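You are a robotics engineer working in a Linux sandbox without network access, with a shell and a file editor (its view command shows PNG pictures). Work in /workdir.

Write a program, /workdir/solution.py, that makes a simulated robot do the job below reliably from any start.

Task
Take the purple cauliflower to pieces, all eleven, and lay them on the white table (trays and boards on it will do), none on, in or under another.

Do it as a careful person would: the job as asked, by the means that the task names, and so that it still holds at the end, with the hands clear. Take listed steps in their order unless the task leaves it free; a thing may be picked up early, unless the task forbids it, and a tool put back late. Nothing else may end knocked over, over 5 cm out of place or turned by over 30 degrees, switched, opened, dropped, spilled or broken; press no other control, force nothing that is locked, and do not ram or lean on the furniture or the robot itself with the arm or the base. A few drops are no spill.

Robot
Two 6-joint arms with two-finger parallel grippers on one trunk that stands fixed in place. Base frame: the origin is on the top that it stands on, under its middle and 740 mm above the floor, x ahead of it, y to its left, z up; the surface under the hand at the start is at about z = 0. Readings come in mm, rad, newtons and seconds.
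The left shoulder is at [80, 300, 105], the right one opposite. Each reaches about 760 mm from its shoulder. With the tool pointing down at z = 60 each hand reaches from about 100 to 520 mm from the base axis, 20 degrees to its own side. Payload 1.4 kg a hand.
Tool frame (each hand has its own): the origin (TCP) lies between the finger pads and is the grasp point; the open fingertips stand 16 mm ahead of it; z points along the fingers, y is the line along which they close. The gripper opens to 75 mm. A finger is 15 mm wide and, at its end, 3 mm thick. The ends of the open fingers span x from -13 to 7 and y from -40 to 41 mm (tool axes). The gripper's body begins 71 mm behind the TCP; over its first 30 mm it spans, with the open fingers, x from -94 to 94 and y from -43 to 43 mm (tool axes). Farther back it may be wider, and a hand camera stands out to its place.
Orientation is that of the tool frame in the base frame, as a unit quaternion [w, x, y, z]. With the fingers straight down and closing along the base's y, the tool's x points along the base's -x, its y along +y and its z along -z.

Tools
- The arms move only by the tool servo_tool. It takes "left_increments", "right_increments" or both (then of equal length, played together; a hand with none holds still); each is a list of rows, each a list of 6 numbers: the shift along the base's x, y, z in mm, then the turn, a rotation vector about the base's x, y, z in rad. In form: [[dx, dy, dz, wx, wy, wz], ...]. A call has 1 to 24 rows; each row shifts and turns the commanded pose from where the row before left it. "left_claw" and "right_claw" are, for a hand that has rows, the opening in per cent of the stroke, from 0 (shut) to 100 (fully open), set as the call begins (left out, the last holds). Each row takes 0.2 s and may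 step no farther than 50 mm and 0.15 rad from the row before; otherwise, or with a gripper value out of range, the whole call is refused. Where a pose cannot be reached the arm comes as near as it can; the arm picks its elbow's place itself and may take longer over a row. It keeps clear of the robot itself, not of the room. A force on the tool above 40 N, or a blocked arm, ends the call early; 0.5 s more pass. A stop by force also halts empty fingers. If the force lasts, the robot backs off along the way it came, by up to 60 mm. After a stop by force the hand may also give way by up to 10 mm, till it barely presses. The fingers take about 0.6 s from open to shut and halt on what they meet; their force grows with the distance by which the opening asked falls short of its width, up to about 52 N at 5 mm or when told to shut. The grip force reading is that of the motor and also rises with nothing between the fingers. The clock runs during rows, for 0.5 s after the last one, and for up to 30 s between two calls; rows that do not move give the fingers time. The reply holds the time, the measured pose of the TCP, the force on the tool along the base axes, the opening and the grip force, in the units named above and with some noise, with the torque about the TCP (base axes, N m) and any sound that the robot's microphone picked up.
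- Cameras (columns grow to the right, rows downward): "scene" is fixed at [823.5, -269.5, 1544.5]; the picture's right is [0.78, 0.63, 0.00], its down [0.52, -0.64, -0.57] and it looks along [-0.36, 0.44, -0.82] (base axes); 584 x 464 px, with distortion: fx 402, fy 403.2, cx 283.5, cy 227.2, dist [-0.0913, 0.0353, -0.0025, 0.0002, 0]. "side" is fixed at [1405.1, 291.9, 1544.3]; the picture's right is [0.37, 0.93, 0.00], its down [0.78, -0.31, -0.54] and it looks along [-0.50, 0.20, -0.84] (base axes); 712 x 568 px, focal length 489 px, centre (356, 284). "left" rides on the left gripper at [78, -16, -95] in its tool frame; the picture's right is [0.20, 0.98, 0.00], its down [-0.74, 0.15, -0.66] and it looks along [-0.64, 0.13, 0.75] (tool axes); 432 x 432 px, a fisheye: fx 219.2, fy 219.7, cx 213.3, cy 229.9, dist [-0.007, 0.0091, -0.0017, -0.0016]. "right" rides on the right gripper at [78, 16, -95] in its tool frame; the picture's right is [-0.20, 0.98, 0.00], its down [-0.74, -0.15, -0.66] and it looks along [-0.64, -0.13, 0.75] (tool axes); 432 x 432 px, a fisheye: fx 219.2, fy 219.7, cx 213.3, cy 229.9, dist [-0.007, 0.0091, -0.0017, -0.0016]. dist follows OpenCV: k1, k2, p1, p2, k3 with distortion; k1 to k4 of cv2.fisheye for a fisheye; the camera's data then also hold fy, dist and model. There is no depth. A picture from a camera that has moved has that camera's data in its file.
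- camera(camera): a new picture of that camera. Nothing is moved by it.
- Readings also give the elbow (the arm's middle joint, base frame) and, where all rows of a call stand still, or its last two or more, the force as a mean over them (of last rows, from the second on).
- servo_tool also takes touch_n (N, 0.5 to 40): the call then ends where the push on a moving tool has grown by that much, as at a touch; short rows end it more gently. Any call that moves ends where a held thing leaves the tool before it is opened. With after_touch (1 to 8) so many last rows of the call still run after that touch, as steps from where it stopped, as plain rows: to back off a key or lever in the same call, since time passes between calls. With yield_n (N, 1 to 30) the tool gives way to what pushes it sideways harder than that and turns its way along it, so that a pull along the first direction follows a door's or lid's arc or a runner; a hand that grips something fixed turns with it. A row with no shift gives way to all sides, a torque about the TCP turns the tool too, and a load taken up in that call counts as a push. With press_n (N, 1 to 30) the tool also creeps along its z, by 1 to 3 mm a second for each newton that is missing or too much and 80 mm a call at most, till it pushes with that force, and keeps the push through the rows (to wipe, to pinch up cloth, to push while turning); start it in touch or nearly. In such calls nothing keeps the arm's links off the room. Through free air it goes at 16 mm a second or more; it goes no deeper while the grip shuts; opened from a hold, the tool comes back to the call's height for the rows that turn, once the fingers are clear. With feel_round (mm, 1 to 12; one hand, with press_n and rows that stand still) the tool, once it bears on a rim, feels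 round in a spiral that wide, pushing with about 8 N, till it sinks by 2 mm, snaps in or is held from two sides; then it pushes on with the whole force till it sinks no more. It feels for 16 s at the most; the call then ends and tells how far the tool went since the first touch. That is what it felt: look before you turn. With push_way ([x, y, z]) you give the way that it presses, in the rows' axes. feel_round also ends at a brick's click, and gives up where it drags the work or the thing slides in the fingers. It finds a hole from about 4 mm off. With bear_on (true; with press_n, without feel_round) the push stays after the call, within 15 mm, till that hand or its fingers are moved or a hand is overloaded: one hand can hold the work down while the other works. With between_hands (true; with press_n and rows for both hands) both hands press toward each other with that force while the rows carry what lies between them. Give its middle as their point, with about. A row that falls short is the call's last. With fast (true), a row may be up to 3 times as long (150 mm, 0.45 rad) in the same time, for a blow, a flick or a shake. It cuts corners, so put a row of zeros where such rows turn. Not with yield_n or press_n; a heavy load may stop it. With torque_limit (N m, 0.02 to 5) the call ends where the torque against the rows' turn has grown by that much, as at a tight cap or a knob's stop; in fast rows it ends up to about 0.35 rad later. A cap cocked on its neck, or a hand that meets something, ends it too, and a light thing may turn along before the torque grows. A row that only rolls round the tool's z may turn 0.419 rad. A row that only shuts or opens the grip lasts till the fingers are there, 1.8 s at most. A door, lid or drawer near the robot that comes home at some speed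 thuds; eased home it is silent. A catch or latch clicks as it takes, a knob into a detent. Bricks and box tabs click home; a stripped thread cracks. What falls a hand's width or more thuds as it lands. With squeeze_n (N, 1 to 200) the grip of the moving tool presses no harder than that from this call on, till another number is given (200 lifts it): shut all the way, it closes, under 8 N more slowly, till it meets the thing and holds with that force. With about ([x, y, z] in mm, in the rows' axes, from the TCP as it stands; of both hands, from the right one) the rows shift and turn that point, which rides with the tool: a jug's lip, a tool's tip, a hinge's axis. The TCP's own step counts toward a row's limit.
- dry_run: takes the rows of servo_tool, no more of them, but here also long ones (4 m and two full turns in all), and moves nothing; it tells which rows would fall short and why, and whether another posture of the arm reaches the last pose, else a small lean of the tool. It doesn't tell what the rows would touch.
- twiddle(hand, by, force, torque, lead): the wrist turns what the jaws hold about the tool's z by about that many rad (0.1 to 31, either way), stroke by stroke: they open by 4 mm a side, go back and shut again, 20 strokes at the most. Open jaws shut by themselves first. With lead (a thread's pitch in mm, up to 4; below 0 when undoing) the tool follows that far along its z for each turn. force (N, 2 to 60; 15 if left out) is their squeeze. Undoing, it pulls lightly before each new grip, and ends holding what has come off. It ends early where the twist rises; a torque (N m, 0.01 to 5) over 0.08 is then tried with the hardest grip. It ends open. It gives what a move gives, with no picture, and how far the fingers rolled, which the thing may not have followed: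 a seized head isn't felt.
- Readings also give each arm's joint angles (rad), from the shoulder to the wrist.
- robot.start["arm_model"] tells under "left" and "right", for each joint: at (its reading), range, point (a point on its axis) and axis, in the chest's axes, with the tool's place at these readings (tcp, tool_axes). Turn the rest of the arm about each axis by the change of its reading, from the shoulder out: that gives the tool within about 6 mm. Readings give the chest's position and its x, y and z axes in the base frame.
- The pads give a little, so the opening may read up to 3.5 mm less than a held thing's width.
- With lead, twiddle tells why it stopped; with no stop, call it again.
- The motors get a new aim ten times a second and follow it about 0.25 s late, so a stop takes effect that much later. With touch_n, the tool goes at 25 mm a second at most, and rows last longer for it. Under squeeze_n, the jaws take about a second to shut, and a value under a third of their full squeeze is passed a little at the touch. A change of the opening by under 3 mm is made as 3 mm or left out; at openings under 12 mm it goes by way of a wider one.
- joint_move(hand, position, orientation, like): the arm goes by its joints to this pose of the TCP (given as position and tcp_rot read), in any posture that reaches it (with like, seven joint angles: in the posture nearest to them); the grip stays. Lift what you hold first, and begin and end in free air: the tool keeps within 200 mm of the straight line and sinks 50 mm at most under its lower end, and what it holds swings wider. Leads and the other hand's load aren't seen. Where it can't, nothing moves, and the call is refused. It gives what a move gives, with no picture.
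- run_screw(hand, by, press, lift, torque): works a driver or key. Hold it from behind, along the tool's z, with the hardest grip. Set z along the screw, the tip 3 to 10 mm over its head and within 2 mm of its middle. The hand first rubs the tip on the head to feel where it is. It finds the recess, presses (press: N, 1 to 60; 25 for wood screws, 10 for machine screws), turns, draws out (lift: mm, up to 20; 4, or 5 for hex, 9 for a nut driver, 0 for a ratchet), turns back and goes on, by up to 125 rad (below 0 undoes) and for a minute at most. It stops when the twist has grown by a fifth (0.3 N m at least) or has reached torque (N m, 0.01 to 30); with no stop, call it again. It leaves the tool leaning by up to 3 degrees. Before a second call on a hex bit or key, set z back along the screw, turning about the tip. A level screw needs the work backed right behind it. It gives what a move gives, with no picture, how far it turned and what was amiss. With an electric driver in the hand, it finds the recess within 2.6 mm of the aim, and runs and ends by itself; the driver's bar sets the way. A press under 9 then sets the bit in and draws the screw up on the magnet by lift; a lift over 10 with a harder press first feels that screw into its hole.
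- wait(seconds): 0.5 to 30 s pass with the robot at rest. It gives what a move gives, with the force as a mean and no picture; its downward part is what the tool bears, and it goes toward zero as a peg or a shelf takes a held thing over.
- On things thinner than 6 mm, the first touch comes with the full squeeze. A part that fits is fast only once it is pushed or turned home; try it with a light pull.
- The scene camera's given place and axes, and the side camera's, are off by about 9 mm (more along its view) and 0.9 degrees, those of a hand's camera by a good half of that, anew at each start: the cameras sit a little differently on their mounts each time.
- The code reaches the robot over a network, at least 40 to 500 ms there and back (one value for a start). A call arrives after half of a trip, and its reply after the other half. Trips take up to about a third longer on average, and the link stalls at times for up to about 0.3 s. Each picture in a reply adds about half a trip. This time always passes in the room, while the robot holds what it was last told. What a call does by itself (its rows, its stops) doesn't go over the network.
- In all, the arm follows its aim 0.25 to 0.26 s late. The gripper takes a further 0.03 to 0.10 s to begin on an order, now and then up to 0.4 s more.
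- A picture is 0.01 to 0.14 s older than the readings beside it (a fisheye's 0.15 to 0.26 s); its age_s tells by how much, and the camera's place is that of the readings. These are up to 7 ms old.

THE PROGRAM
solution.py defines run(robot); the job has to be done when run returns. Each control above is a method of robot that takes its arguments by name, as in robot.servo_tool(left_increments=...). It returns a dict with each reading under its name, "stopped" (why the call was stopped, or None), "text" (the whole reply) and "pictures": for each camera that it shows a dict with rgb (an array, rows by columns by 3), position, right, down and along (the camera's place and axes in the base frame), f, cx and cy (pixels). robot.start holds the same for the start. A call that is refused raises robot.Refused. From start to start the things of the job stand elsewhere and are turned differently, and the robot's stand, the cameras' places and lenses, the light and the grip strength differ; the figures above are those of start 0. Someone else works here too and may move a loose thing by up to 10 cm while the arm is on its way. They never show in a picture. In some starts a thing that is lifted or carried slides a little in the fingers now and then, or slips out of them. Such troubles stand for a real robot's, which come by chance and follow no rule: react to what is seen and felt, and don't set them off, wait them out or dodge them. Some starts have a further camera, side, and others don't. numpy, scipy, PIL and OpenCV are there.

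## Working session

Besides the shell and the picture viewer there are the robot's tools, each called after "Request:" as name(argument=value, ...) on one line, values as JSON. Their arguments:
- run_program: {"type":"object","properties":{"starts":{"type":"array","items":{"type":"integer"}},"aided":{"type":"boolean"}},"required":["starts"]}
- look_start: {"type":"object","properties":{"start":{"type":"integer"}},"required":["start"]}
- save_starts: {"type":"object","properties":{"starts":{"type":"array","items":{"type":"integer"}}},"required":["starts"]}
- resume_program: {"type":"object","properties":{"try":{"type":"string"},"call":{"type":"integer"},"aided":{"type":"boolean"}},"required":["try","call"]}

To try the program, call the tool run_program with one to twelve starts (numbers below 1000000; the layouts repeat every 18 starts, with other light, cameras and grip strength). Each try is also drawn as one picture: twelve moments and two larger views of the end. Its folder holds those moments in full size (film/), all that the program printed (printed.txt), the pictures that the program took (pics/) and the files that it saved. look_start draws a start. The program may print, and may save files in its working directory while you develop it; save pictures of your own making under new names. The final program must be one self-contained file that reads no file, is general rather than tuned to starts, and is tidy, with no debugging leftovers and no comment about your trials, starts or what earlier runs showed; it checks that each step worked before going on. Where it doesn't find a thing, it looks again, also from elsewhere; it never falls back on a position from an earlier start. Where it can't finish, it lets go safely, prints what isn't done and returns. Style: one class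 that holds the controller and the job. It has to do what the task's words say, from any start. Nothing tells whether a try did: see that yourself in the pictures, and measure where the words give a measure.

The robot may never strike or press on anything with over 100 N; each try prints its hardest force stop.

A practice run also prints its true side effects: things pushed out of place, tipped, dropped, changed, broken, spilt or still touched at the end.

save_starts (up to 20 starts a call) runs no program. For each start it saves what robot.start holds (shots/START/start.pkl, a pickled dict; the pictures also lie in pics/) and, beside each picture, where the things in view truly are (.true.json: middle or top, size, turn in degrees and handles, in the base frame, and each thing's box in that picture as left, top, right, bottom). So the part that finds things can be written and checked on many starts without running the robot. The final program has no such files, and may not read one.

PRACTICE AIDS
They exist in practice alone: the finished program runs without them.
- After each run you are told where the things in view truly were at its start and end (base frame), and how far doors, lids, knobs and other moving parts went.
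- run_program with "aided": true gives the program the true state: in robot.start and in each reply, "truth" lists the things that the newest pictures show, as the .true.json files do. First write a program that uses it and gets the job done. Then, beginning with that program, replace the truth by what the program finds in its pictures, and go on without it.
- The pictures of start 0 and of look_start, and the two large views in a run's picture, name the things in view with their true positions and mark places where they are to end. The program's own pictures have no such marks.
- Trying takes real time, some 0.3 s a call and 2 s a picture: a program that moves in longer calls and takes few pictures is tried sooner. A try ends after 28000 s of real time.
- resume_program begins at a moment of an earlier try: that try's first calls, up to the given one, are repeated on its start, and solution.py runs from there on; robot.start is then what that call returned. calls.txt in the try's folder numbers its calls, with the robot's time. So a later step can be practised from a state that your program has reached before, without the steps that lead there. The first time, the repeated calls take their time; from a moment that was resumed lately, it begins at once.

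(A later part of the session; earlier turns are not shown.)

```bash
cd /workdir && cp dev/final_v8.py solution.py && diff -r src dev/src_v8 && echo same && wc -l solution.py src/*.py && ls runs | tail -20
```

```text
same
  1952 solution.py
   138 src/arm.py
   364 src/ctl.py
    90 src/face.py
   137 src/find.py
    74 src/geom.py
    93 src/grips.py
    13 src/head.py
   608 src/job.py
     4 src/run.py
    95 src/shape.py
    48 src/stage.py
    99 src/tables.py
   189 src/vision.py
  3904 total
153_start135
153_start136
153_start137
153_start138
154_start128
155_start128
156_start128
157_start128
158_start139
158_start140
158_start141
158_start142
158_start143
158_start144
158_start145
158_start146
158_start147
158_start148
158_start149
158_start150
```

```bash
cd /workdir && cat runs/158_start142/printed.txt | head -80; ls runs/158_start142; ls runs/158_start142/pics | wc -l
```

```text
Trouble: the fingers met nothing
Trouble: the fingers met nothing
Trouble: the arm was stopped on its way
Trouble: the head is not where it was
Trouble: no place to look from
Trouble: the head is not where it was
Trouble: no place to look from
Trouble: the head is not to be found
Trouble: no place to look from
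Trouble: the head is not where it was
Trouble: no place to look from
Trouble: the head is not to be found
Trouble: no place to look from
Trouble: the head is not to be found
Trouble: no place to look from
Trouble: the head is not where it was
Trouble: no place to look from
Trouble: the head is not where it was
Trouble: no place to look from
Trouble: the head is not where it was
Trouble: no place to look from
Trouble: the head is not where it was
Trouble: no place to look from
Trouble: the head is not as it was
Trouble: no place to look from
Trouble: the head is not where it was
Not done: 9 florets are still on the core.
calls.txt
film
film.png
pics
printed.txt
solution.py
256
```

```bash
cd /workdir && cat src/job.py | sed -n 1,320p
```

```text
    # -- finding things on the table

    def patches(self, hand):
        """The place and the size of each purple thing that a hand sees lying on the table, the largest first."""
        view, camera = self.picture(hand)
        eye, found = camera[:3, 3], []
        loads = [apply(self.tool(each), self.load[each]) for each in HANDS if len(self.load[each])]
        for blob in blobs(view, 25):
            spot = at_height(view, camera, blob.mean(0), 30)
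            carried = any(norm(np.cross(points - eye, unit(spot - eye)), axis=1).min() < 35 for points in loads)
            if not carried and 40 < spot[0] < 760 and abs(spot[1]) < 440 and norm(spot - eye) < 3 * (eye[2] - 30):
                found.append((spot, len(blob) * (norm(spot - eye) / view.focal[0]) ** 2))
        return sorted(found, key=lambda item: -item[1])

    def look_down(self, hand, target):
        """Takes an empty hand over a point of the table, if it can get there. Returns the patches that it sees."""
        self.attempt(lambda: self.travel(hand, self.eye_pose(hand, np.array([*target, 0.0]), 330), **{hand + '_claw': 100}))
        return self.patches(hand)

    def room_at(self, spots):
        """How far places on the table are from the nearest loose piece."""
        return cdist(np.atleast_2d(spots)[:, :2], self.laid + [[-999, 0]]).min(1)

    def room_by_head(self, spots):
        """How far places on the table are from the middle of the head, if that lies there."""
        middle = apply(self.head['left'], [20, -37, 0])[:2] if self.head and not self.carrier else [-999, 0]
        return norm(np.atleast_2d(spots)[:, :2] - middle, axis=1)

    def identify(self, hand, spot, side):
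        """Looks closely at a purple thing. True if it is the head, whose pose is then noted."""
        self.travel(hand, self.eye_pose(hand, spot, 215, side))
        view, camera = self.picture(hand)
        near = [blob for blob in blobs(view, 150) if norm(at_height(view, camera, blob.mean(0), spot[2]) - spot) < 130]
        if not near:
            return False
        board = find_board(view, camera, spot) if 'D' in self.parts else None
        if board is not None:
            self.tray = board
            if (np.abs(apply(inv(board), at_height(view, camera, near[0].mean(0), 55))) - BOARD)[:2].max() > -30:
                board = None
        fits = {}
        for parts in [self.parts] + [self.parts.replace(next_part(self.parts), '')] * (self.loose > 0 and len(self.parts) > 2):
            rests = [pose(BOARD * Z)] if board is not None else resting_poses(parts)
            fits[parts] = recognise(view, camera, near[0], parts, rests, board)
        parts, (T, B, score) = max(fits.items(), key=lambda fit: fit[1][2])
        if score < 0.5:
            return False
        self.note_parts(parts)
        self.head = dict.fromkeys(HANDS, camera @ T)
        if B is not None:
            self.board = dict.fromkeys(HANDS, camera @ B)
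        self.calibrate(hand)
        return True

    def compare(self, hand):
        """Has the other hand look at the head that one hand has just seen."""
        other, earlier = OTHER[hand], self.sighting(hand)
        self.park(hand)
        spot = apply(self.head[other], [20, -30, 35])
        self.travel(other, self.eye_pose(other, spot, 215))
        if self.follow(other, (20, 0.12), count=True):
            self.calibrate(other, earlier)
        self.tray = self.board.get(other, self.tray)

    def search(self):
        """Looks over the table, from more and more places, until the head is recognised."""
        for target, side in (((300, 0), 0), ((450, 130), 0.7), ((450, -130), -0.7), ((230, 150), -0.7), ((230, -150), 0.7)):
            hand = HANDS[target[1] < 0]
            self.park(OTHER[hand])
            found = [spot for spot, size in self.look_down(hand, target) if size > 2600 or self.room_at(spot) > 60]
            for spot in found[:2]:
                if norm(spot - self.arm[hand].points[0]) > 580:
                    self.park(hand)
                    hand = OTHER[hand]
                if self.attempt(self.identify, hand, spot, side) and self.head:
                    return None if self.pairs else self.compare(hand)
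        raise Trouble('the head is not to be found')

    # -- taking hold

    def awkward(self, hand, head, grip, play=0.0):
        """How hard it is for an arm to come to a grip on a head that lies on the table, and to rock the tool there."""
        T = head @ grip.pose
        poses = [back(T, 60), pose(45 * Z) @ T] + [T @ about(TIP, [tilt * grip.side, rock, 0])
                                                   for tilt in (0, -play) for rock in (-play, play)]
        angles, margin = posture(self.arm[hand], np.array(poses))
        points = apply(np.array(poses[:3]), hand_points(grip.gap, self.nominal[hand][:3, 3]))
        top = min(apply(head, SHAPE.bodies[name].points)[:, 2].min() for name in self.parts)
        fingers = np.arange(points.shape[1]) < len(finger_points(0))
        room = min(points[:, fingers, 2].min() - top + 14, points[:, ~fingers, 2].min() - top, elbow_room(points).min(),
                   elbow_room(forward(self.arm[hand], angles)[1][:, 2:]).min() - 30)
        return grip.fault + (max(0, 0.2 - margin.min()) / 0.06) ** 2 + (max(0, 14 - room) / 2) ** 2

    def choose(self, head, grips, play=0.0):
        """The cost, the hand and the grip that suit a lying head best."""
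        return min(((self.awkward(hand, head, grip, play) + self.random.uniform(0, 0.1 + 0.5 * self.failures[grip.name]), hand, grip)
                    for hand in HANDS for grip in grips), key=lambda choice: choice[0])

    def approach(self, hand, grip, short=10):
        """Brings open fingers to just short of a grip on the head, looking on the way."""
        expected, parts = self.head[hand] @ grip.pose, self.parts
        self.travel(hand, self.nearest(hand, back(expected, (70 if self.carrier else 50) + short)), **{hand + '_claw': grip.gap / 0.75})
        face = grip.name == CORE
        if not self.follow(hand, (14, 0.1), face, count=True):
            raise Trouble('the head is not where it was')
        surprise = np.array(apart(expected, self.head[hand] @ grip.pose))
        if self.parts != parts or (surprise > [55, 0.35]).any():
            raise Trouble('the head is not as it was')
        self.calibrate(hand)
        for distance in (25 + short, short):
            self.glide(hand, self.head[hand] @ pose(-distance * grip.way) @ grip.pose)
            self.follow(hand, (4, 0.04), face)
        self.settle(hand, self.head[hand] @ pose(-short * grip.way) @ grip.pose, 1.2)

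    def brace(self, hands):
        """Notes how hands that have the head stand before they are loaded."""
        self.stance = {hand: SimpleNamespace(tool=self.tool(hand), head=self.head[hand], sag=self.sag(hand)) for hand in hands}

    def exert(self, worker, force, point, tools=None, rest=2):
        """Has a hand exert a force at a point, both in the head's frame, and the other one, if it holds, bear it."""
        paths = {}
        for hand, stance in self.stance.items():
            poses = tools if tools and hand == worker else [stance.tool]
            push = stance.head[:3, :3] @ force * (1 if hand == worker else -1)
            aims = [self.loaded(hand, T, push, apply(inv(T) @ stance.head, point), stance.sag) for T in poses]
            paths[hand] = [between(self.aim[hand], aims[0], 0.5)] + aims
        return self.play(paths, rest)

    def work_in(self, hand, grip, force, rock=0.0, tilt=0.0):
        """Pushes the finger that stands in a seam deeper, rocking it in the seam's plane and tilted against the floret."""
        stance, tip = self.stance[hand], TIP + grip.side * Y * (self.gap(hand) / 2 + 1.5)
        point = apply(inv(self.head[hand]) @ self.tool(hand), tip)
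        axes = (stance.head @ grip.pose)[:3, :3] @ rot(tilt * grip.side * X)
        turns = [axes @ rot(rock * share * Y) for share in [0] + [1, 0, -1, 0] * 2 * (rock > 0)]
        way = grip.pose[:3, 2] if self.carrier else unit(grip.pose[:3, 2] * [0.4, 0.8, 1])
        self.exert(hand, force * way, point, [pose(apply(stance.head, point) - R @ tip, R) for R in turns])

    def touch(self, hand, grip):
        """Shuts a hand lightly on the head."""
        self.approach(hand, grip, 24 if grip.name == CORE else 10)
        self.brace([hand] + [self.carrier] * bool(self.carrier))
        self.glide(hand, self.head[hand] @ grip.pose, 4)
        if not grip.push:
            return self.pinch(hand, grip)
        if self.carrier:
            self.work_in(hand, grip, 5)
        else:
            for _ in range(4):
                before = self.tool(hand)
                self.line(hand, back(self.aim[hand], -3.5), 4)
                if (inv(before) @ self.tool(hand))[2, 3] < 1.5:
                    break
        self.shut(hand)

    def shut(self, hand):
        """Shuts the fingers lightly on what is between them."""
        self.jaws(hand, 0, 8, squeeze_n=7)
        if self.gap(hand) < 12:
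            raise Trouble('the fingers met nothing')

    def pinch(self, hand, grip):
        """Shuts the fingers on a part, and shifts them on a floret until their opening tells that they have it, and it alone."""
        goal, inward = grip.pose, 2.5 * grip.way + 2 * np.cross(grip.way, Z)
        for _ in range(4):
            self.settle(hand, self.head[hand] @ goal, 1.5)
            self.shut(hand)
            excess = self.gap(hand) - GRIPS[grip.name][-1] - 5.5 if grip.name in FLORETS else 0
            if (excess if self.loose else abs(excess)) < 3.5 + self.failures[grip.name] / 2:
                return
            self.jaws(hand, grip.gap, 5)
            goal = pose(-np.sign(excess) * inward) @ goal
        raise Trouble('the fingers do not get a good hold on the floret')

    def pry(self, hand, grip):
        """Wedges the finger that stands in a seam deeper and deeper, until a floret comes loose.

        Returns how far that has pushed the head along."""
        self.work_in(hand, grip, grip.push, rock=0.16)
        start, slid = inv(self.tool(hand)) @ self.head[hand], 0 * Z
        for force, tilt in ((12, 0.05), (12, 0.1), (13, 0.15), (14, 0.2), (16, 0.2), (18, 0.25), (20, 0.25))[:4 if self.carrier else 7]:
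            if self.loose or self.gap(hand) < 12 or norm(slid) > 55:
                break
            if force > 14:
                self.work_in(hand, grip, 3, tilt=tilt)
                self.jaws(hand, self.gap(hand) + 8, 4)
            self.jaws(hand, 0, 5 if force > 14 else 1, squeeze_n=7)
            self.work_in(hand, grip, force, rock=0.18, tilt=tilt)
            slid = (apply(self.tool(hand) @ start, grip.tip) - apply(self.head[hand], grip.tip + 7 * Y)) * [1, 1, 0]
        self.exert(hand, 0 * Z, grip.tip, [self.head[hand] @ inv(self.stance[hand].head) @ self.tool(hand)])
        return slid

    def take(self, hand, grip):
        """Shuts a hand firmly on a floret or on the core."""
        self.touch(hand, grip)
        if grip.name == 'B' and self.carrier:
            self.pry(hand, grip)
        elif grip.push:
            if grip.push > 5:
                self.work_in(hand, grip, grip.push, rock=0.14)
            self.jaws(hand, 0, 4, squeeze_n=17)
            self.work_in(hand, grip, 0)
        else:
            self.jaws(hand, 0, 4, squeeze_n=17)
        self.jaws(hand, 0, 6, squeeze_n=min(31, BRUISE - abs(grip.pose[2, 1]) * PULL / 2) if grip.name in FLORETS else CLAMP)
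        pulling = self.held == CORE and not self.loose
        if self.gap(hand) < (GRIPS[grip.name][-1] - self.failures[grip.name] if pulling else 12):
            raise Trouble('the grip is too shallow')

    def let_go(self, hand):
        """Opens a hand and draws it back, rocking it at first so that a finger in a seam drags nothing along."""
        self.jaws(hand, self.gap(hand) + 14, 4)
        self.load[hand] = np.empty((0, 3))
        self.play({hand: [back(self.aim[hand], 1.5 * i) @ about(TIP, 0.13 * np.sin(i * np.pi / 2) * Y) for i in range(1, 13)]})
        self.line(hand, back(self.aim[hand], 40), 12)

    def points_on(self, hand, name):
        """Points on a part of the head, in a tool's frame."""
        return apply(inv(self.tool(hand)) @ self.head[hand], SHAPE.bodies[CORE if name == STEM else name].points)

    def raise_up(self, hand, name):
        """Lifts what a hand has taken of the lying head. True if the whole head came along, False if one floret did."""
        lying, board, parts, points = dict(self.head), self.board, self.parts, self.points_on(hand, name)
        self.carry(hand, name)
        self.line(hand, pose(45 * Z) @ self.aim[hand], 7)
        rise = self.head[hand][2, 3] - lying[hand][2, 3]
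        if self.gap(hand) > 10:
            seen = self.follow(hand, (8, 0.1), guesses=[lying[hand]])
            came = apply(self.head[hand], root_of(name))[2] - apply(lying[hand], root_of(name))[2] > rise / 2
            if name == STEM or (came if seen else not self.loose):
                return True
        self.carry(None)
        self.head, self.board = lying, board
        if self.gap(hand) <= 10:
            raise Trouble('the fingers slid off')
        self.note_parts(parts.replace(name, ''))
        self.load[hand] = points
        return False

    # -- the first floret, which is pried off as the head lies

    def turn_head(self):
        """Drags the head round to where an arm can pry at it better."""
        grips, choices = grips_on('D', self.parts, (0, -0.2, 0.2, -0.4, 0.4, -0.6, 0.6, -0.8, 0.8)), []
        middle = apply(self.head['left'], [20, -37, 0])
        centre = self.tray[:3, 3] if self.board else middle
        shift = (centre + np.clip([300, 0, 0] - centre, -28, 28) - middle) * [1, 1, 0]
        for angle in np.radians([*range(-120, 0, 20), *range(20, 121, 20)]):
            motions = [pose(share * shift) @ about(middle, share * angle * Z) for share in np.linspace(0, 1, 11)]
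            after = min(self.choose(motions[-1] @ self.head['left'], grips[:6], 0.2)[0], 30)
            for hand, grip in itertools.product(HANDS, grips):
                during = max(self.awkward(hand, M @ self.head[hand], grip) for M in motions[::5]) - 0.7 * grip.fault
                choices.append((during + after + abs(angle), hand, grip, motions))
        _, hand, grip, motions = min(choices, key=lambda choice: choice[0])
        self.park(OTHER[hand])
        self.touch(hand, grip)
        self.work_in(hand, grip, 5, rock=0.1)
        self.work_in(hand, grip, 2)
        self.play({hand: [M @ self.aim[hand] for M in motions]}, 2)
        self.let_go(hand)
        self.head = dict.fromkeys(HANDS, motions[-1] @ self.head[hand])
        if not self.follow(hand, (12, 0.15)):
            raise Trouble('the head is not where it should be')

    def pry_off(self):
        """Wedges a finger in beside the topmost floret until that comes loose, and lays it down."""
        cost, hand, grip = self.choose(self.head['left'], grips_on('D', self.parts)[:6], 0.2)
        if cost > 3 + 2 * self.failures['D']:
            self.failures['D'] += 1
            return self.turn_head()
        self.park(OTHER[hand])
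        self.touch(hand, grip)
        self.head = dict.fromkeys(HANDS, pose(self.pry(hand, grip)) @ self.head[hand])
        self.jaws(hand, 0, 6, squeeze_n=12)
        if not self.raise_up(hand, 'D'):
            return self.lay(hand)
        self.loose = 0
        self.line(hand, pose(-45 * Z) @ self.aim[hand], 7, touch_n=8)
        self.carry(None)
        raise Trouble('the topmost floret is still fast')

    # -- the other florets, which one hand pulls off while the other holds the core

    def present(self, grips, pull=0 * Z, upright=False, again=True):
        """Takes the head to where the free hand can best take one of some grips and pull there. Returns that grip."""
        carrier, free = self.carrier, OTHER[self.carrier]
        self.head[free] = self.head[carrier]
        hold, faults = inv(self.head[carrier]) @ self.tool(carrier), []
        holding = apply(hold, hand_points(self.gap(carrier) + 8, self.nominal[carrier][:3, 3]))
        for grip in grips:
            coming = hand_points(grip.gap, self.nominal[free][:3, 3])
            room = min(cdist(apply(back(grip.pose, way), coming), holding).min() for way in (-grip.push, 15, 40))
            faults.append(grip.fault + (max(0, 16 - room) / 4) ** 2 + self.random.uniform(0, self.failures[grip.name]))
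        up = (5 if self.loose or upright else 1) * Z if self.held == CORE else 25 * self.head[carrier][2, :3]
        T, pick, _ = stage([self.arm[carrier], self.arm[free]], hold, np.array([grip.pose for grip in grips]), np.array(faults),
                           root_of(grips[0].name), pull, up, self.random, self.angles(carrier))
        goal = self.nearest(carrier, T @ hold)
        if self.clearance(carrier, posture(self.arm[carrier], goal)[0], self.others(carrier)) < 15:
            self.park(free)
        self.travel(carrier, goal)
        self.line(carrier, shifted(self.aim[carrier], self.tool(carrier), goal), 8)
        if self.held != CORE:
            if not self.follow(carrier, (8, 0.15)):
                self.follow(carrier, (8, 0.15), guesses=self.swung(carrier, 0.25 * Y, 0.5 * Y, 0.8 * Y))
            if again and apart(self.head[carrier], T)[1] > 0.15:
                return self.present(grips, pull, upright, False)
        self.head[free] = self.head[carrier]
        return grips[pick]

    def pick_up(self, name):
        """Lifts the head by the floret that is next, or else by its stem."""
        cost, hand, grip = self.choose(self.head['left'], grips_on(name, self.parts) + stem_grips(self.parts))
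        if cost > 40:
            raise Trouble('the head is out of reach')
        self.park(OTHER[hand])
        self.take(hand, grip)
        if not self.raise_up(hand, grip.name):
            self.lay(hand)

    def swung(self, hand, *turns):
```

```bash
cd /workdir && cat src/job.py | sed -n 320,610p
```

```text
    def swung(self, hand, *turns):
        """The poses that the head has, as a hand sees it, if it has turned either way in the fingers that carry it."""
        grip = self.head[hand] @ inv(self.head[self.carrier]) @ self.tool(self.carrier)
        return [grip @ about(TIP, way * turn) @ inv(grip) @ self.head[hand] for turn in turns for way in (-1, 1)]

    def see_face(self, hand):
        """Looks at the cut face from a hand that is at the core. False if it is not seen."""
        return (self.follow(hand, (5, 0.12), face=True)
                or self.follow(hand, (5, 0.12), face=True, guesses=self.swung(hand, 0.3 * X, 0.25 * Y, 0.5 * Y)))

    def holds_well(self, hand, leeway=1.0):
        """Whether a hand is seen and felt to have the core as it should."""
        seen = self.see_face(hand)
        off = inv(self.hold.pose) @ inv(self.head[hand]) @ self.tool(hand)
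        off = np.r_[self.gap(hand) - 36.8, apply(off, TIP) - TIP, rotvec(off)]
        return seen and (np.abs(off) < leeway * np.array([2.2, 4.5, 9, 4, 0.16, 0.18, 0.14])).all()

    def secure(self, hand):
        """Renews the hold on the core until it is sound; the other hand has the head meanwhile."""
        for _ in range(2):
            if self.loose or self.gap(OTHER[hand]) < 12:
                break
            self.hold = core_grip(hand, self.parts)
            self.jaws(hand, 50, 4)
            for leeway in (0.33, 0.17):
                before = self.head[hand]
                if not self.see_face(hand) or apart(before, self.head[hand])[1] > leeway:
                    raise Trouble('the head swings in the fingers')
                self.settle(hand, self.head[hand] @ self.hold.pose, 1.5)
            self.jaws(hand, 0, 7, squeeze_n=10)
            if self.gap(hand) > 43:
                break
            self.jaws(hand, 0, 5, squeeze_n=CLAMP)
            if self.holds_well(hand):
                break
        if not 30 < self.gap(hand) < 43:
            raise Trouble('the hold on the core is not sound')
        self.carry(hand, CORE)

    def hand_over(self):
        """Has the free hand take the core, and the other one let go."""
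        giver, hand = self.carrier, OTHER[self.carrier]
        self.hold, self.fumbles = core_grip(hand, self.parts), self.fumbles + 1
        self.take(hand, self.present([self.hold]))
        if not self.holds_well(hand):
            self.secure(hand)
        self.fumbles = 0
        if self.loose and self.held in FLORETS:
            name = self.held
            self.carry(hand, CORE)
            return self.pull_off(giver, name)
        self.carry(hand, CORE)
        self.let_go(giver)

    def pull(self, worker, name):
        """Pulls the hands apart along the head's z, harder and harder. True if a floret has come away."""
        self.brace(HANDS)
        root, grip = root_of(name), inv(self.head[worker]) @ self.tool(worker)
        roots = {hand: apply(inv(stance.tool) @ stance.head, root) for hand, stance in self.stance.items()}
        out = unit((root - HEART) * [1, 1, 0])

        def parted():
            return norm(apply(inv(self.head[worker]) @ self.tool(worker) @ inv(grip), root) - root)

        def wiggle(force, angle, rest):
            turns = [self.stance[worker].head @ about(root, angle * way) @ grip for way in (Z, -Z, X, -X, Y, -Y, 0 * Z)]
            return self.exert(worker, force, root, turns, rest)

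        loose = 0
        for force, aside in [(force, 0) for force in (8, 14, 17, 19, 21, 23, 25, PULL)] + [(PULL - 2, way) for way in (0.3, -0.3)]:
            for hand, stance in self.stance.items():
                given = pose(apply(self.tool(hand), roots[hand]) - apply(stance.head, root))
                stance.tool, stance.head = given @ stance.tool, given @ stance.head
            way = Z + VEER.get(name, 0) + aside * out
            free = wiggle(force * way, 0.05, 0) if self.balked and force > 10 else self.exert(worker, force * way, root)
            for light in (10, 14) if self.loose > loose else ():
                free = free and (parted() > 40 or wiggle(light * (Z + 0.3 * out), 0.15, 2))
            loose = self.loose
            if not free:
                self.play({worker: [self.aim[worker]]}, 3)
            if not free or parted() > 40 or min(map(self.gap, HANDS)) < 8:
                break
        self.balked = not (free or self.balked) and min(map(self.gap, HANDS)) > 8
        if parted() > (40 if self.loose else 110):
            return True
        if free:
            self.exert(worker, 0 * Z, root)
        return False

    def pull_off(self, worker, name):
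        """Pulls off the floret that a hand has taken, and lays it down."""
        holder = OTHER[worker]
        points, head = self.points_on(worker, name), inv(self.tool(worker)) @ self.head[worker]
        parted = self.pull(worker, name)
        if self.gap(worker) < 8:
            raise Trouble('the floret slipped out of the fingers')
        if self.gap(holder) < 15:
            self.head = dict.fromkeys(HANDS, self.tool(worker) @ head)
            self.carry(worker, name)
            if not self.loose or (not self.doubt and self.follow(worker, (8, 0.1))):
                raise Trouble('the core slipped out of the fingers')
            self.carry(None)
            self.head = {}
        elif not parted:
            raise Trouble('the floret does not come off')
        self.note_parts(self.parts.replace(name, ''))
        self.load[worker] = points
        self.carry(self.carrier, self.held)
        self.doubt |= self.loose > 0 or self.parts == CORE
        self.lay(worker)

    def inspect(self):
        """Has the free hand look which florets the held head still has."""
        free = OTHER[self.carrier]
        self.holds_well(self.carrier)
        lookout = self.present(lookouts(self.nominal[free]))
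        self.travel(free, self.nearest(free, self.head[free] @ lookout.pose), **{free + '_claw': 100})
        self.follow(free, (14, 0.1), count=True)
        self.doubt = False

    def pick_off(self, name):
        """Takes a floret off the head that is held by its core. A hold that is not sound is renewed first."""
        holder, worker, grips = self.carrier, OTHER[self.carrier], grips_on(name, self.parts)
        sound = self.holds_well(holder, 2.6 if name in 'JE' else 1.8) and self.failures[name] % 3 < 2
        sound &= 'J' in self.parts or self.hold.depth == core_grip(holder, self.parts).depth
        heavy = not sound and not self.loose and name in 'JH'  # hung from these, it swings unless it is upright
        pull = PULL * (Z + (VEER[name] if name == 'E' else 0))
        self.take(worker, self.present(grips, 0 * Z if heavy else pull, heavy))
        if not sound and not self.loose:
            self.carry(worker, name)
            self.secure(holder)
            if heavy and not self.loose:
                self.let_go(worker)
                self.take(worker, self.present(grips, pull))
        self.pull_off(worker, name)

    # -- laying down

    def free_place(self, hand, whole):
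        """A pose of the tool in which what it holds rests on the table or the board, apart from all else."""
        arm, others, points = self.arm[hand], self.others(hand), self.load[hand]
        spots = self.random.uniform([150, -260], [590, 260], (2500, 2))
        edge = (np.abs(apply(inv(self.tray), np.c_[spots, np.zeros(len(spots))])) - BOARD)[:, :2].max(1)
        out = unit(np.c_[spots - arm.points[0][:2], np.zeros(len(spots))])
        lean = self.random.uniform(0.1, 0.6, (len(spots), 1))
        R = frame(np.sin(lean) * out - np.cos(lean) * Z, np.cross(out, Z) * self.random.choice([-1, 1], (len(spots), 1)))
        T = pose(np.c_[spots - (R @ points.mean(0))[:, :2], BOARD[2] * (edge < 0) - (points @ R[:, 2].T).min(0)], R)
        angles, margin = posture(arm, T)
        room = self.room_at(spots) - 25 * (np.ptp(points, axis=0).max() > 75) - 20 * whole
        wish, weight = ([340, 0], 4) if whole else ([450, 1.2 * arm.points[0][1]], 1)
        room = np.minimum(room, self.room_by_head(spots) - 70)
        cost = ((np.maximum(0, 110 - room) / 15) ** 2 + (np.maximum(0, 45 - np.abs(edge)) / 20) ** 2 + (edge < 0)
                + (np.maximum(0, 0.25 - np.minimum(margin, posture(arm, pose(70 * Z) @ T)[1])) / 0.05) ** 2
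                + room.clip(0, 200) / 100 + weight * norm(spots - wish, axis=1) / 200
                + 0.2 * np.abs(angles - self.angles(hand))[:, 5] - lean[:, 0])
        for i in np.argsort(cost)[:400]:
            if min(self.clearance(hand, posture(arm, P)[0], others, floor=-99) for P in (T[i], pose(70 * Z) @ T[i])) > 25:
                return T[i]
        raise Trouble('no free place on the table')

    def lay(self, hand, whole=False):
        """Lays what a hand holds, a piece or the whole head, on a free place."""
        for _ in range(3):
            place = self.free_place(hand, whole)
            lookout = self.nearest(hand, place @ pose([-78, 0, -130]))  # from where the load does not hide the place
            if not self.attempt(self.travel, hand, lookout):
                self.travel(hand, pose(70 * Z) @ place)
            strays = [spot[:2] for spot, _ in self.patches(hand) if self.room_at(spot) > 45 and self.room_by_head(spot) > 90]
            self.laid += strays
            if cdist(strays + [[-999, 0]], [apply(place, self.load[hand].mean(0))[:2]]).min() > 75:
                break
        self.travel(hand, pose(70 * Z) @ place)
        if self.gap(hand) < 8:
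            raise Trouble('the piece fell out of the fingers')
        self.put(hand, place)

    def put(self, hand, place):
        """Lowers a hand until what it holds touches down at about a pose, lets go and draws back."""
        self.glide(hand, pose(25 * Z) @ place)
        for _ in range(2):
            if self.tool(hand)[2, 3] > place[2, 3] + 6:
                self.line(hand, shifted(self.aim[hand], self.tool(hand), pose(-6 * Z) @ place), 5, touch_n=6)
        self.laid.append(apply(self.tool(hand), self.load[hand].mean(0))[:2])
        self.jaws(hand, self.gap(hand) + 30, 4)
        self.load[hand] = np.empty((0, 3))
        self.line(hand, pose(30 * Z) @ back(self.aim[hand], 45), 15)

    # -- the job

    def recover(self):
        """After a step that failed, finds out what the hands still have and frees the empty ones."""
        self.doubt = True
        if self.carrier and self.gap(self.carrier) < 8:
            self.carry(None)
        for hand in HANDS:
            if hand != self.carrier and (self.gap(hand) < 8 or not len(self.load[hand])) and self.gap(hand) < 73:
                self.let_go(hand)
                self.park(hand)
        if not self.carrier:
            self.head = {}

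    def unload(self):
        """Has the hand that carries the head, or what is left of it, take it for a piece to lay down."""
        hand, points = self.carrier, self.load[self.carrier]
        self.park(OTHER[hand])
        self.carry(None)
        self.head, self.load[hand] = {}, points

    def set_down(self):
        """Lays a head that does not hang in the hand as is thought on the middle of the table, to take it anew."""
        hand, self.fumbles = self.carrier, 0
        self.unload()
        self.lay(hand, whole=True)
        self.laid.pop()

    def step(self, name):
        """Does what is next on the way to having a part lie loose on the table."""
        laden = [hand for hand in HANDS if hand != self.carrier and len(self.load[hand])]
        if laden:
            self.lay(laden[0])
        elif self.held == CORE and self.doubt:
            self.inspect()
        elif name == CORE:
            self.unload()
        elif not self.head:
            self.search()
        elif self.held == CORE:
            self.pick_off(name)
        elif self.carrier and self.fumbles > 2:
            self.set_down()
        elif self.carrier:
            self.hand_over()
        elif name == 'D':
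            self.pry_off()
        else:
            self.pick_up(name)

    @staticmethod
    def attempt(action, *arguments):
        """Does something. False if it ran into trouble."""
        try:
            action(*arguments)
            return True
        except (Trouble, ValueError) as trouble:  # a fit to a picture that shows nothing raises the latter
            print('Trouble:', trouble)
            return False

    def survey(self):
        """Looks over the table, from more and more places, and tells if fewer florets are seen lying apart than there should be."""
        spots = []
        for x, y in (260, -150), (480, -150), (480, 150), (260, 150), (180, 20), (580, -20), (380, -290), (380, 290):
            hand = HANDS[y < 0]
            self.park(OTHER[hand])
            for spot, _ in self.look_down(hand, (x, y)):
                if all(norm(spot - other) > 40 for other in spots):
                    spots.append(spot)
            if len(spots) >= len(FLORETS):
                return
        print(f'Not sure: only {len(spots)} of the {len(FLORETS)} florets are seen lying apart on the table.')

    def check_cameras(self):
        """Has each hand look at its fingers over the table, from more and more places, until it knows how its camera sits."""
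        for hand in HANDS:
            for x, share in ((450, 0.75), (330, 0.75), (520, 0.5), (400, 0.4), (280, 0.5), (480, 0.9)):
                if len(self.mounts[hand]) < 3:
                    self.look_down(hand, (x, share * self.arm[hand].points[0][1]))

    def work(self):
        """Takes the florets off one by one, then lays the core down. One that fails again and again ends the job."""
        self.check_cameras()
        while self.failures[CORE] < TRIES:
            name = next_part(self.parts)
            name = name if self.failures[name] < TRIES else CORE
            if name == CORE and not any(map(len, self.load.values())):
                break
            if not self.attempt(self.step, name):
                self.failures[name] += 1
                self.attempt(self.recover)
        for hand in HANDS:
            if len(self.load[hand]):
                print('Not done: no free place was reached for a piece.')
                height = apply(self.tool(hand), self.load[hand])[:, 2].min()
                self.attempt(self.put, hand, pose(-height * Z) @ self.tool(hand))
        if self.parts == CORE:
            self.attempt(self.survey)
        else:
            print(f'Not done: {len(self.parts) - 1} florets are still on the core.')
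        for hand in HANDS:
            self.attempt(self.park, hand)
```

```bash
cd /workdir && cat src/ctl.py
```

```text
# ---------------------------------------------------------------- the controller and the job

TRIES = 15  # for each part


class Trouble(Exception):
    """A step did not work."""


class Cook:
    """Drives both arms and does the job."""

    def __init__(self, robot):
        self.robot = robot
        self.now = dict(robot.start)
        self.random = np.random.default_rng(0)
        chest = pose(self.now['chest position'], np.array(self.now['chest axes']).T)
        self.ideal = {hand: make_arm(self.now['arm_model'][hand], chest) for hand in HANDS}  # the arms as they are read
        self.arm = dict(self.ideal)  # and as they are thought to be
        self.pairs, self.levels = [], []
        self.told = {hand: self.reading(hand) for hand in HANDS}  # the commanded poses
        self.aim = dict(self.told)  # and where they truly lie
        self.nominal = {hand: inv(self.reading(hand)) @ make_view(self.now['pictures'][hand]).pose for hand in HANDS}
        self.mount = dict(self.nominal)
        self.mounts = {hand: [] for hand in HANDS}
        for hand in HANDS:
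            self.check_mount(hand, make_view(self.now['pictures'][hand]))
        self.parts = FLORETS + CORE
        self.head = {}  # the head's pose as each hand has seen it
        self.board = {}  # and that of the board's top
        self.tray = pose([0, 9999, 0])  # the board's top, as last seen
        self.laid = []  # places of loose pieces on the table
        self.carrier = None  # the hand that carries the head
        self.held = None  # and the part by which it does so
        self.stance = {}
        self.failures = dict.fromkeys(self.parts + STEM, 0)
        self.load = {hand: np.empty((0, 3)) for hand in HANDS}  # points on what a hand carries, in its frame
        self.hold = None  # the grip in which the core was last taken
        self.fumbles = 0  # how often in a row the core was reached for in vain
        self.balked = False  # whether an arm was blocked in the last steady pull, so that the next one should rock
        self.doubt = False  # whether the head may have other florets than is thought
        self.loose = 0  # how many florets were heard to come loose and are not yet taken away

    # -- readings

    def reading(self, hand):
        w, x, y, z = self.now[hand + '_tcp_rot']
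        return pose(self.now[hand + '_position'], Rotation.from_quat([x, y, z, w]).as_matrix())

    def correction(self, hand, angles):
        """The motion that takes the tool from where it is read to where it is thought to be."""
        return forward(self.arm[hand], angles)[0] @ inv(forward(self.ideal[hand], angles)[0])

    def tool(self, hand):
        return self.correction(hand, self.angles(hand)) @ self.reading(hand)

    def angles(self, hand):
        return np.array(self.now[hand + '_joint angles'])[JOINTS]

    def gap(self, hand):
        return self.now[hand + '_finger_gap']

    def call(self, control, **arguments):
        try:
            reply = getattr(self.robot, control)(**arguments)
        except self.robot.Refused as refusal:
            raise Trouble(f'a call was refused: {refusal}') from refusal
        before = self.tool(self.carrier or HANDS[0])
        self.now.update(reply)
        if self.carrier:
            old = self.head[self.carrier]
            new = self.tool(self.carrier) @ inv(before) @ old
            self.head = {hand: shifted(new, old, T) for hand, T in self.head.items()}
        self.loose = max(0, self.loose + reply['text'].count('pop') - reply['text'].count('snap'))
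        self.doubt |= 'thud' in reply['text']
        return reply

    # -- moving

    def as_read(self, hand, path):
        """The poses that an arm has to be told for its tool to go along a path, as far as its joints allow."""
        arm, angles, told = self.arm[hand], self.angles(hand), []
        for T in path:
            found = inverse(arm, T, angles, -0.5)
            angles = angles if found is None else found.clip(*arm.limits)
            if found is None or (angles != found).any():
                T = forward(arm, angles)[0]
            told.append(inv(self.correction(hand, angles)) @ T)
        return told, T

    def stand(self, hand):
        """Notes that a hand is told to be where it is."""
        self.told[hand], self.aim[hand] = self.reading(hand), self.tool(hand)

    def play(self, paths, rest=0, **options):
        """Takes hands through lists of poses, together. False if the move was stopped."""
        length, told, ends = max(map(len, paths.values())) + rest, {}, {}
        for hand, path in paths.items():
            told[hand], ends[hand] = self.as_read(hand, path)
            told[hand] = [self.told[hand]] + told[hand] + told[hand][-1:] * (length - len(path))
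        rows = {hand: [] for hand in paths}
        for i in range(length):
            count = int(max(max(np.array(apart(*path[i:i + 2])) / [48, 0.145]) for path in told.values())) + 1
            for hand, path in told.items():
                A, B = path[i:i + 2]
                row = np.r_[B[:3, 3] - A[:3, 3], rotvec(B[:3, :3] @ A[:3, :3].T)] / count
                rows[hand] += [(row * (np.abs(row).max() > 0.002)).tolist()] * count
        for first in range(0, max(map(len, rows.values())), 24):
            chunk = {hand + '_increments': rows[hand][first:first + 24] for hand in paths}
            if self.call('servo_tool', **chunk, **options)['stopped']:
                for hand in paths:
                    self.stand(hand)
                return False
        for hand in paths:
            self.told[hand], self.aim[hand] = told[hand][-1], ends[hand]
        return True

    def line(self, hand, goal, step=20, rest=1, **options):
        distance, angle = apart(self.aim[hand], goal)
        count = int(max(distance / step, angle / 0.12)) + 1
        return self.play({hand: [between(self.aim[hand], goal, (i + 1) / count) for i in range(count)]}, rest, **options)

    def glide(self, hand, goal, step=8, **options):
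        """Takes the tool straight to a goal, each joint's aim leading by as much as friction holds that joint back."""
        arm, start, lead = self.arm[hand], self.tool(hand), self.sag(hand).clip(-self.most_sag(hand), self.most_sag(hand))
        count, way, path = int(max(np.array(apart(start, goal)) / [step, 0.1])) + 1, [self.angles(hand)], []
        for share in np.linspace(0, 1, count + 1):
            way.append(inverse(arm, between(start, goal, share), way[-1], -0.3))
            if way[-1] is None:
                raise Trouble('a pose is out of reach')
        for angles, change in zip(way[1:], np.gradient(way[1:], axis=0)):
            push = FRICTION * np.clip(count * change / 0.003, -1, 1)
            lead = np.where(lead * push >= push ** 2, lead, push)
            path.append(forward(arm, angles + lead)[0])
        return self.play({hand: path}, 2, **options)

    def settle(self, hand, goal, within_mm):
        for leeway in (1, 1, 1.8):
            if (np.array(apart(self.tool(hand), goal)) > leeway * np.array([within_mm, 0.02])).any():
                self.glide(hand, goal)

    def sag(self, hand):
        """How far each joint is from its aim."""
        aim, now = (inverse(self.arm[hand], T, self.angles(hand), -0.3) for T in (self.aim[hand], self.tool(hand)))
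        return np.zeros(6) if aim is None or now is None else aim - now

    def most_sag(self, hand):
        """How far friction and weight can keep a joint from its aim. More than that, and the arm leans on something."""
        return 0.12 if len(self.load[hand]) else 0.06

    def loaded(self, hand, goal, force, point, sag):
        """The aim at which the tool, held back at a goal, pushes with a force at one of its points."""
        angles = inverse(self.arm[hand], goal, self.angles(hand), -0.3)
        if angles is None:
            raise Trouble('a pose is out of reach')
        T, points, axes = forward(self.arm[hand], angles)
        return forward(self.arm[hand], angles + sag + np.cross(axes, apply(T, point) - points) @ force / STIFFNESS)[0]

    def jaws(self, hand, gap, rows=4, **options):
        return self.play({hand: [self.aim[hand]] * rows}, **{hand + '_claw': float(np.clip(gap / 0.75, 0, 100))}, **options)

    def body(self, hand, angles, gap=75):
        """Points on a hand, and the middle line of its arm."""
        T, joints, _ = forward(self.arm[hand], angles)
        links = np.vstack([np.linspace(a, b, 6) for a, b in zip(joints[1:], joints[2:])])
        return apply(T, np.vstack([hand_points(gap, self.nominal[hand][:3, 3]), self.load[hand]])), links

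    def clearance(self, hand, angles, others, gap=75, floor=None):
        """The least room between an arm in a posture and the table, the robot itself and the head."""
        points, links = self.body(hand, angles, gap)
        shoulder = self.arm[hand].points[0]
        if floor is None:
            floor = 55 if self.head else 110
        room = [points[:, 2].min() - floor, links[6:, 2].min() - 58, norm((links[-7] - shoulder)[:2]) - 90,
                elbow_room(points), elbow_room(links) - 35,
                norm(points - np.c_[np.tile(shoulder[:2], (len(points), 1)), points[:, 2].clip(0, 130)], axis=1).min() - 75,
                cdist(points, links[:8]).min() - 50, cdist(points, others[0]).min() - 35, cdist(links, others[1]).min() - 100,
                cdist(points, others[1]).min() - 60, cdist(links, others[0]).min() - 60]
        if self.head and self.carrier != hand:
            local = apply(inv(self.head[hand]), points)
            near = local[norm(local - HEART, axis=1) < 130]
            room += [distance_to(SHAPE.bodies[name], near).min(initial=99) - 10 for name in self.parts]
        return min(room)

    def others(self, hand):
        other = OTHER[hand]
        return self.body(other, self.angles(other), self.gap(other))

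    def solve(self, hand, goal):
        """Joint angles for a pose of the tool; None if it is out of reach."""
        arm = self.arm[hand]
        for seed in (self.angles(hand), arm.home, arm.home + 1.6 * np.eye(6)[5], arm.home - 1.6 * np.eye(6)[5]):
            angles = inverse(arm, goal, seed)
            if angles is not None:
                return angles
        return None

    def nearest(self, hand, goal):
        """A pose of the tool within reach that is near to a given one."""
        arm = self.arm[hand]
        if self.solve(hand, goal) is None and posture(arm, goal)[1] > -0.4:
            return forward(arm, posture(arm, goal)[0].clip(arm.limits[0] + 0.06, arm.limits[1] - 0.06))[0]
        return goal

    def travel(self, hand, goal, **options):
        """Takes a hand to a pose through free air, by its joints."""
        arm, others = self.arm[hand], self.others(hand)

        def check_aim():
            if np.abs(self.sag(hand)).max() > self.most_sag(hand):
                self.stand(hand)  # the robot has dropped some of what it was told

        check_aim()
        first = inverse(arm, self.aim[hand], self.angles(hand))
        first, last = self.angles(hand) if first is None else first, self.solve(hand, goal)
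        if last is None:
            raise Trouble('a pose is out of reach')

        def steps(way, size):
            return np.vstack([np.linspace(a, b, int(np.abs(b - a).max() / size) + 2)[1:] for a, b in zip(way, way[1:])])

        def room(angles):
            return self.clearance(hand, angles, others)

        def limited(angles):
            return np.clip(angles, arm.limits[0] + 0.03, arm.limits[1] - 0.03)

        def escape(angles):
            way = [angles]
            while len(way) < 9 and room(way[-1]) < 20:
                way.append(max(limited(way[-1] + 0.06 * unit(self.random.normal(size=(24, 6)))), key=room))
            return way

        for wanted in (15, 8, 0, -8):
            leaving, coming = escape(first), escape(last)[::-1]
            least = min(wanted, room(leaving[-1]) - 2, room(coming[0]) - 2)
            for attempt in range(200):
                vias = np.linspace(leaving[-1], coming[0], 3 + attempt % 2)[1:-1]
                vias += self.random.normal(0, min(0.1 + attempt / 100, 0.7), vias.shape) * (attempt > 0)
                way = steps([leaving[-1], *limited(vias), coming[0]], 0.075)
                if all(room(angles) > least for angles in self.random.permutation(way)):
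                    way = [*leaving[1:], *way, *coming[1:]][:-1]
                    if not self.play({hand: [forward(arm, angles)[0] for angles in way] + [goal]}, 2, **options):
                        raise Trouble('the arm was stopped on its way')
                    check_aim()
                    if (np.array(apart(self.tool(hand), goal)) > [60, 0.35]).any():
                        raise Trouble('the arm did not arrive')
                    return
        raise Trouble('no free way')

    def park(self, hand):
        """Takes a hand up to its own side."""
        base = self.arm[hand].points[0]
        goal = pose([base[0] + 330, 1.05 * base[1], 250], frame([0.7, 0, -0.7], Y))
        if apart(self.aim[hand], goal)[0] > 1:
            self.travel(hand, goal, **{hand + '_claw': 100})

    def carry(self, hand, part=None):
        """Notes which hand now has the head, if any, and by which part."""
        if self.carrier:
            self.load[self.carrier] = np.empty((0, 3))
        self.carrier, self.held, self.board = hand, part, {}
        if hand:
            points = np.vstack([SHAPE.bodies[name].points for name in self.parts])
            self.load[hand] = apply(inv(self.tool(hand)) @ self.head[hand], convex(points).points)

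    def note_parts(self, parts):
        """Notes which parts the head still has."""
        self.loose = max(0, self.loose + min(0, len(parts) - len(self.parts)))
        self.parts = parts

    # -- seeing

    def check_mount(self, hand, view):
        """Notes how a hand's camera sits on it, going by the open fingers in its picture."""
        if self.gap(hand) > 70 and len(self.mounts[hand]) < 5:
            mount = true_mount(view, self.nominal[hand], self.gap(hand))
            if mount is not None:
                self.mounts[hand].append(mount)
                self.mount[hand] = min(self.mounts[hand][::-1], key=lambda a: sum(apart(a, b)[0] for b in self.mounts[hand]))

    def picture(self, hand):
        """A new picture from a hand, and the pose of its camera."""
        picture = self.call('camera', camera=hand)['pictures'][hand]
        view = make_view(picture, np.split(apply(inv(self.mount[hand]), finger_points(self.gap(hand))), 2))
        self.check_mount(hand, view)
        return view, self.correction(hand, self.angles(hand)) @ view.pose @ inv(self.nominal[hand]) @ self.mount[hand]

    def sighting(self, hand):
        """Where the head is from a hand, and how that arm stands."""
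        angles = self.angles(hand)
        return SimpleNamespace(hand=hand, angles=angles, head=inv(forward(self.arm[hand], angles)[0]) @ self.head[hand])

    def calibrate(self, hand, earlier=None):
        """Refines the arms' models by the head as a hand has just seen it, and as it was seen or is held by the other."""
        if self.carrier or earlier:
            self.pairs.append((self.sighting(hand), earlier or self.sighting(self.carrier)))
        if self.board:
            self.levels.append(self.sighting(hand))
        for each, errors in joint_errors(self.ideal, self.pairs, self.levels).items():
            before, angles = self.tool(each), inverse(self.arm[each], self.aim[each], self.angles(each), -0.5)
            self.arm[each] = SimpleNamespace(**{**vars(self.ideal[each]), 'home': self.ideal[each].home - errors})
            self.aim[each] = self.correction(each, self.angles(each) if angles is None else angles) @ self.told[each]
            for poses in (self.head, self.board):
                if each in poses:
                    poses[each] = self.tool(each) @ inv(before) @ poses[each]
        self.share(hand)

    def share(self, hand):
        """Has both hands go by what one has seen of a head that lies on the table."""
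        if not self.carrier:
            self.head = dict.fromkeys(HANDS, self.head[hand])
            self.board = dict.fromkeys(self.board, self.board.get(hand))

    def eye_pose(self, hand, target, distance, side=0.0):
        """A free pose from which a hand's camera looks down at a point."""
        others, choices = self.others(hand), []
        toward = unit((target - self.arm[hand].points[0]) * [1, 1, 0])
        for farther, swing, lean in itertools.product((0, 35, 70, 105), (0, 0.5, -0.5, 1, -1), (0.44, 0.18, 0.7, 0.95)):
            ahead = rot((side + swing) * Z) @ toward
            along = np.sin(lean) * ahead - np.cos(lean) * Z
            goal = pose(target - (distance + farther) * along, frame(along, ahead) @ rot(-0.3 * X)) @ inv(self.nominal[hand])
            angles = inverse(self.arm[hand], goal, self.arm[hand].home)
            if angles is not None:
                choices.append((self.clearance(hand, angles, others), goal))
                if choices[-1][0] > 15:
                    return goal
        if not choices or max(room for room, _ in choices) < 5:
            raise Trouble('no place to look from')
        return max(choices, key=lambda choice: choice[0])[1]

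    def follow(self, hand, slack, face=False, count=False, guesses=()):
        """Looks at the head where it is expected and notes where it is, and on request which florets it has.

        It goes by the cut face if told to or if that is what shows, else by the dome. False if it is not seen there."""
        view, camera = self.picture(hand)
        head, board, parts = self.head[hand], self.board.get(hand), self.parts
        starts = [inv(camera) @ H for H in (head, *guesses)]
        if face or unit(apply(inv(head), camera[:3, 3]) - [15, 0, 30])[1] > 0.55:
            T, score = max((track_face(view, T, parts, slack) for T in starts), key=lambda fit: fit[1])
            B = None
        else:
            if board is not None:
                P = inv(head) @ board
                board = inv(camera) @ head @ pose(P[:3, 3] * [1, 1, 0], rot(np.arctan2(P[1, 0], P[0, 0]) * Z))
            if count:
                moved = [] if self.carrier else [aligned(view, starts[0], parts)]
                T, B, score, parts = recount(view, starts + moved, board, parts, self.loose, slack)
                if parts == CORE and self.held == CORE:
                    self.note_parts(parts)
                    return True
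            else:
                T, B, score = max((track(view, T, board, parts, slack) for T in starts), key=lambda fit: fit[2])
        borne_out = face and guesses and (np.array(apart(starts[0], T)) < [6, 0.12]).all()  # no other guess fits as well
        seen = score > (0.3 if borne_out else 0.42)
        if seen:
            self.head[hand] = camera @ T
            self.note_parts(parts)
            if B is not None:
                self.board[hand] = camera @ B
            self.share(hand)
        return seen
```

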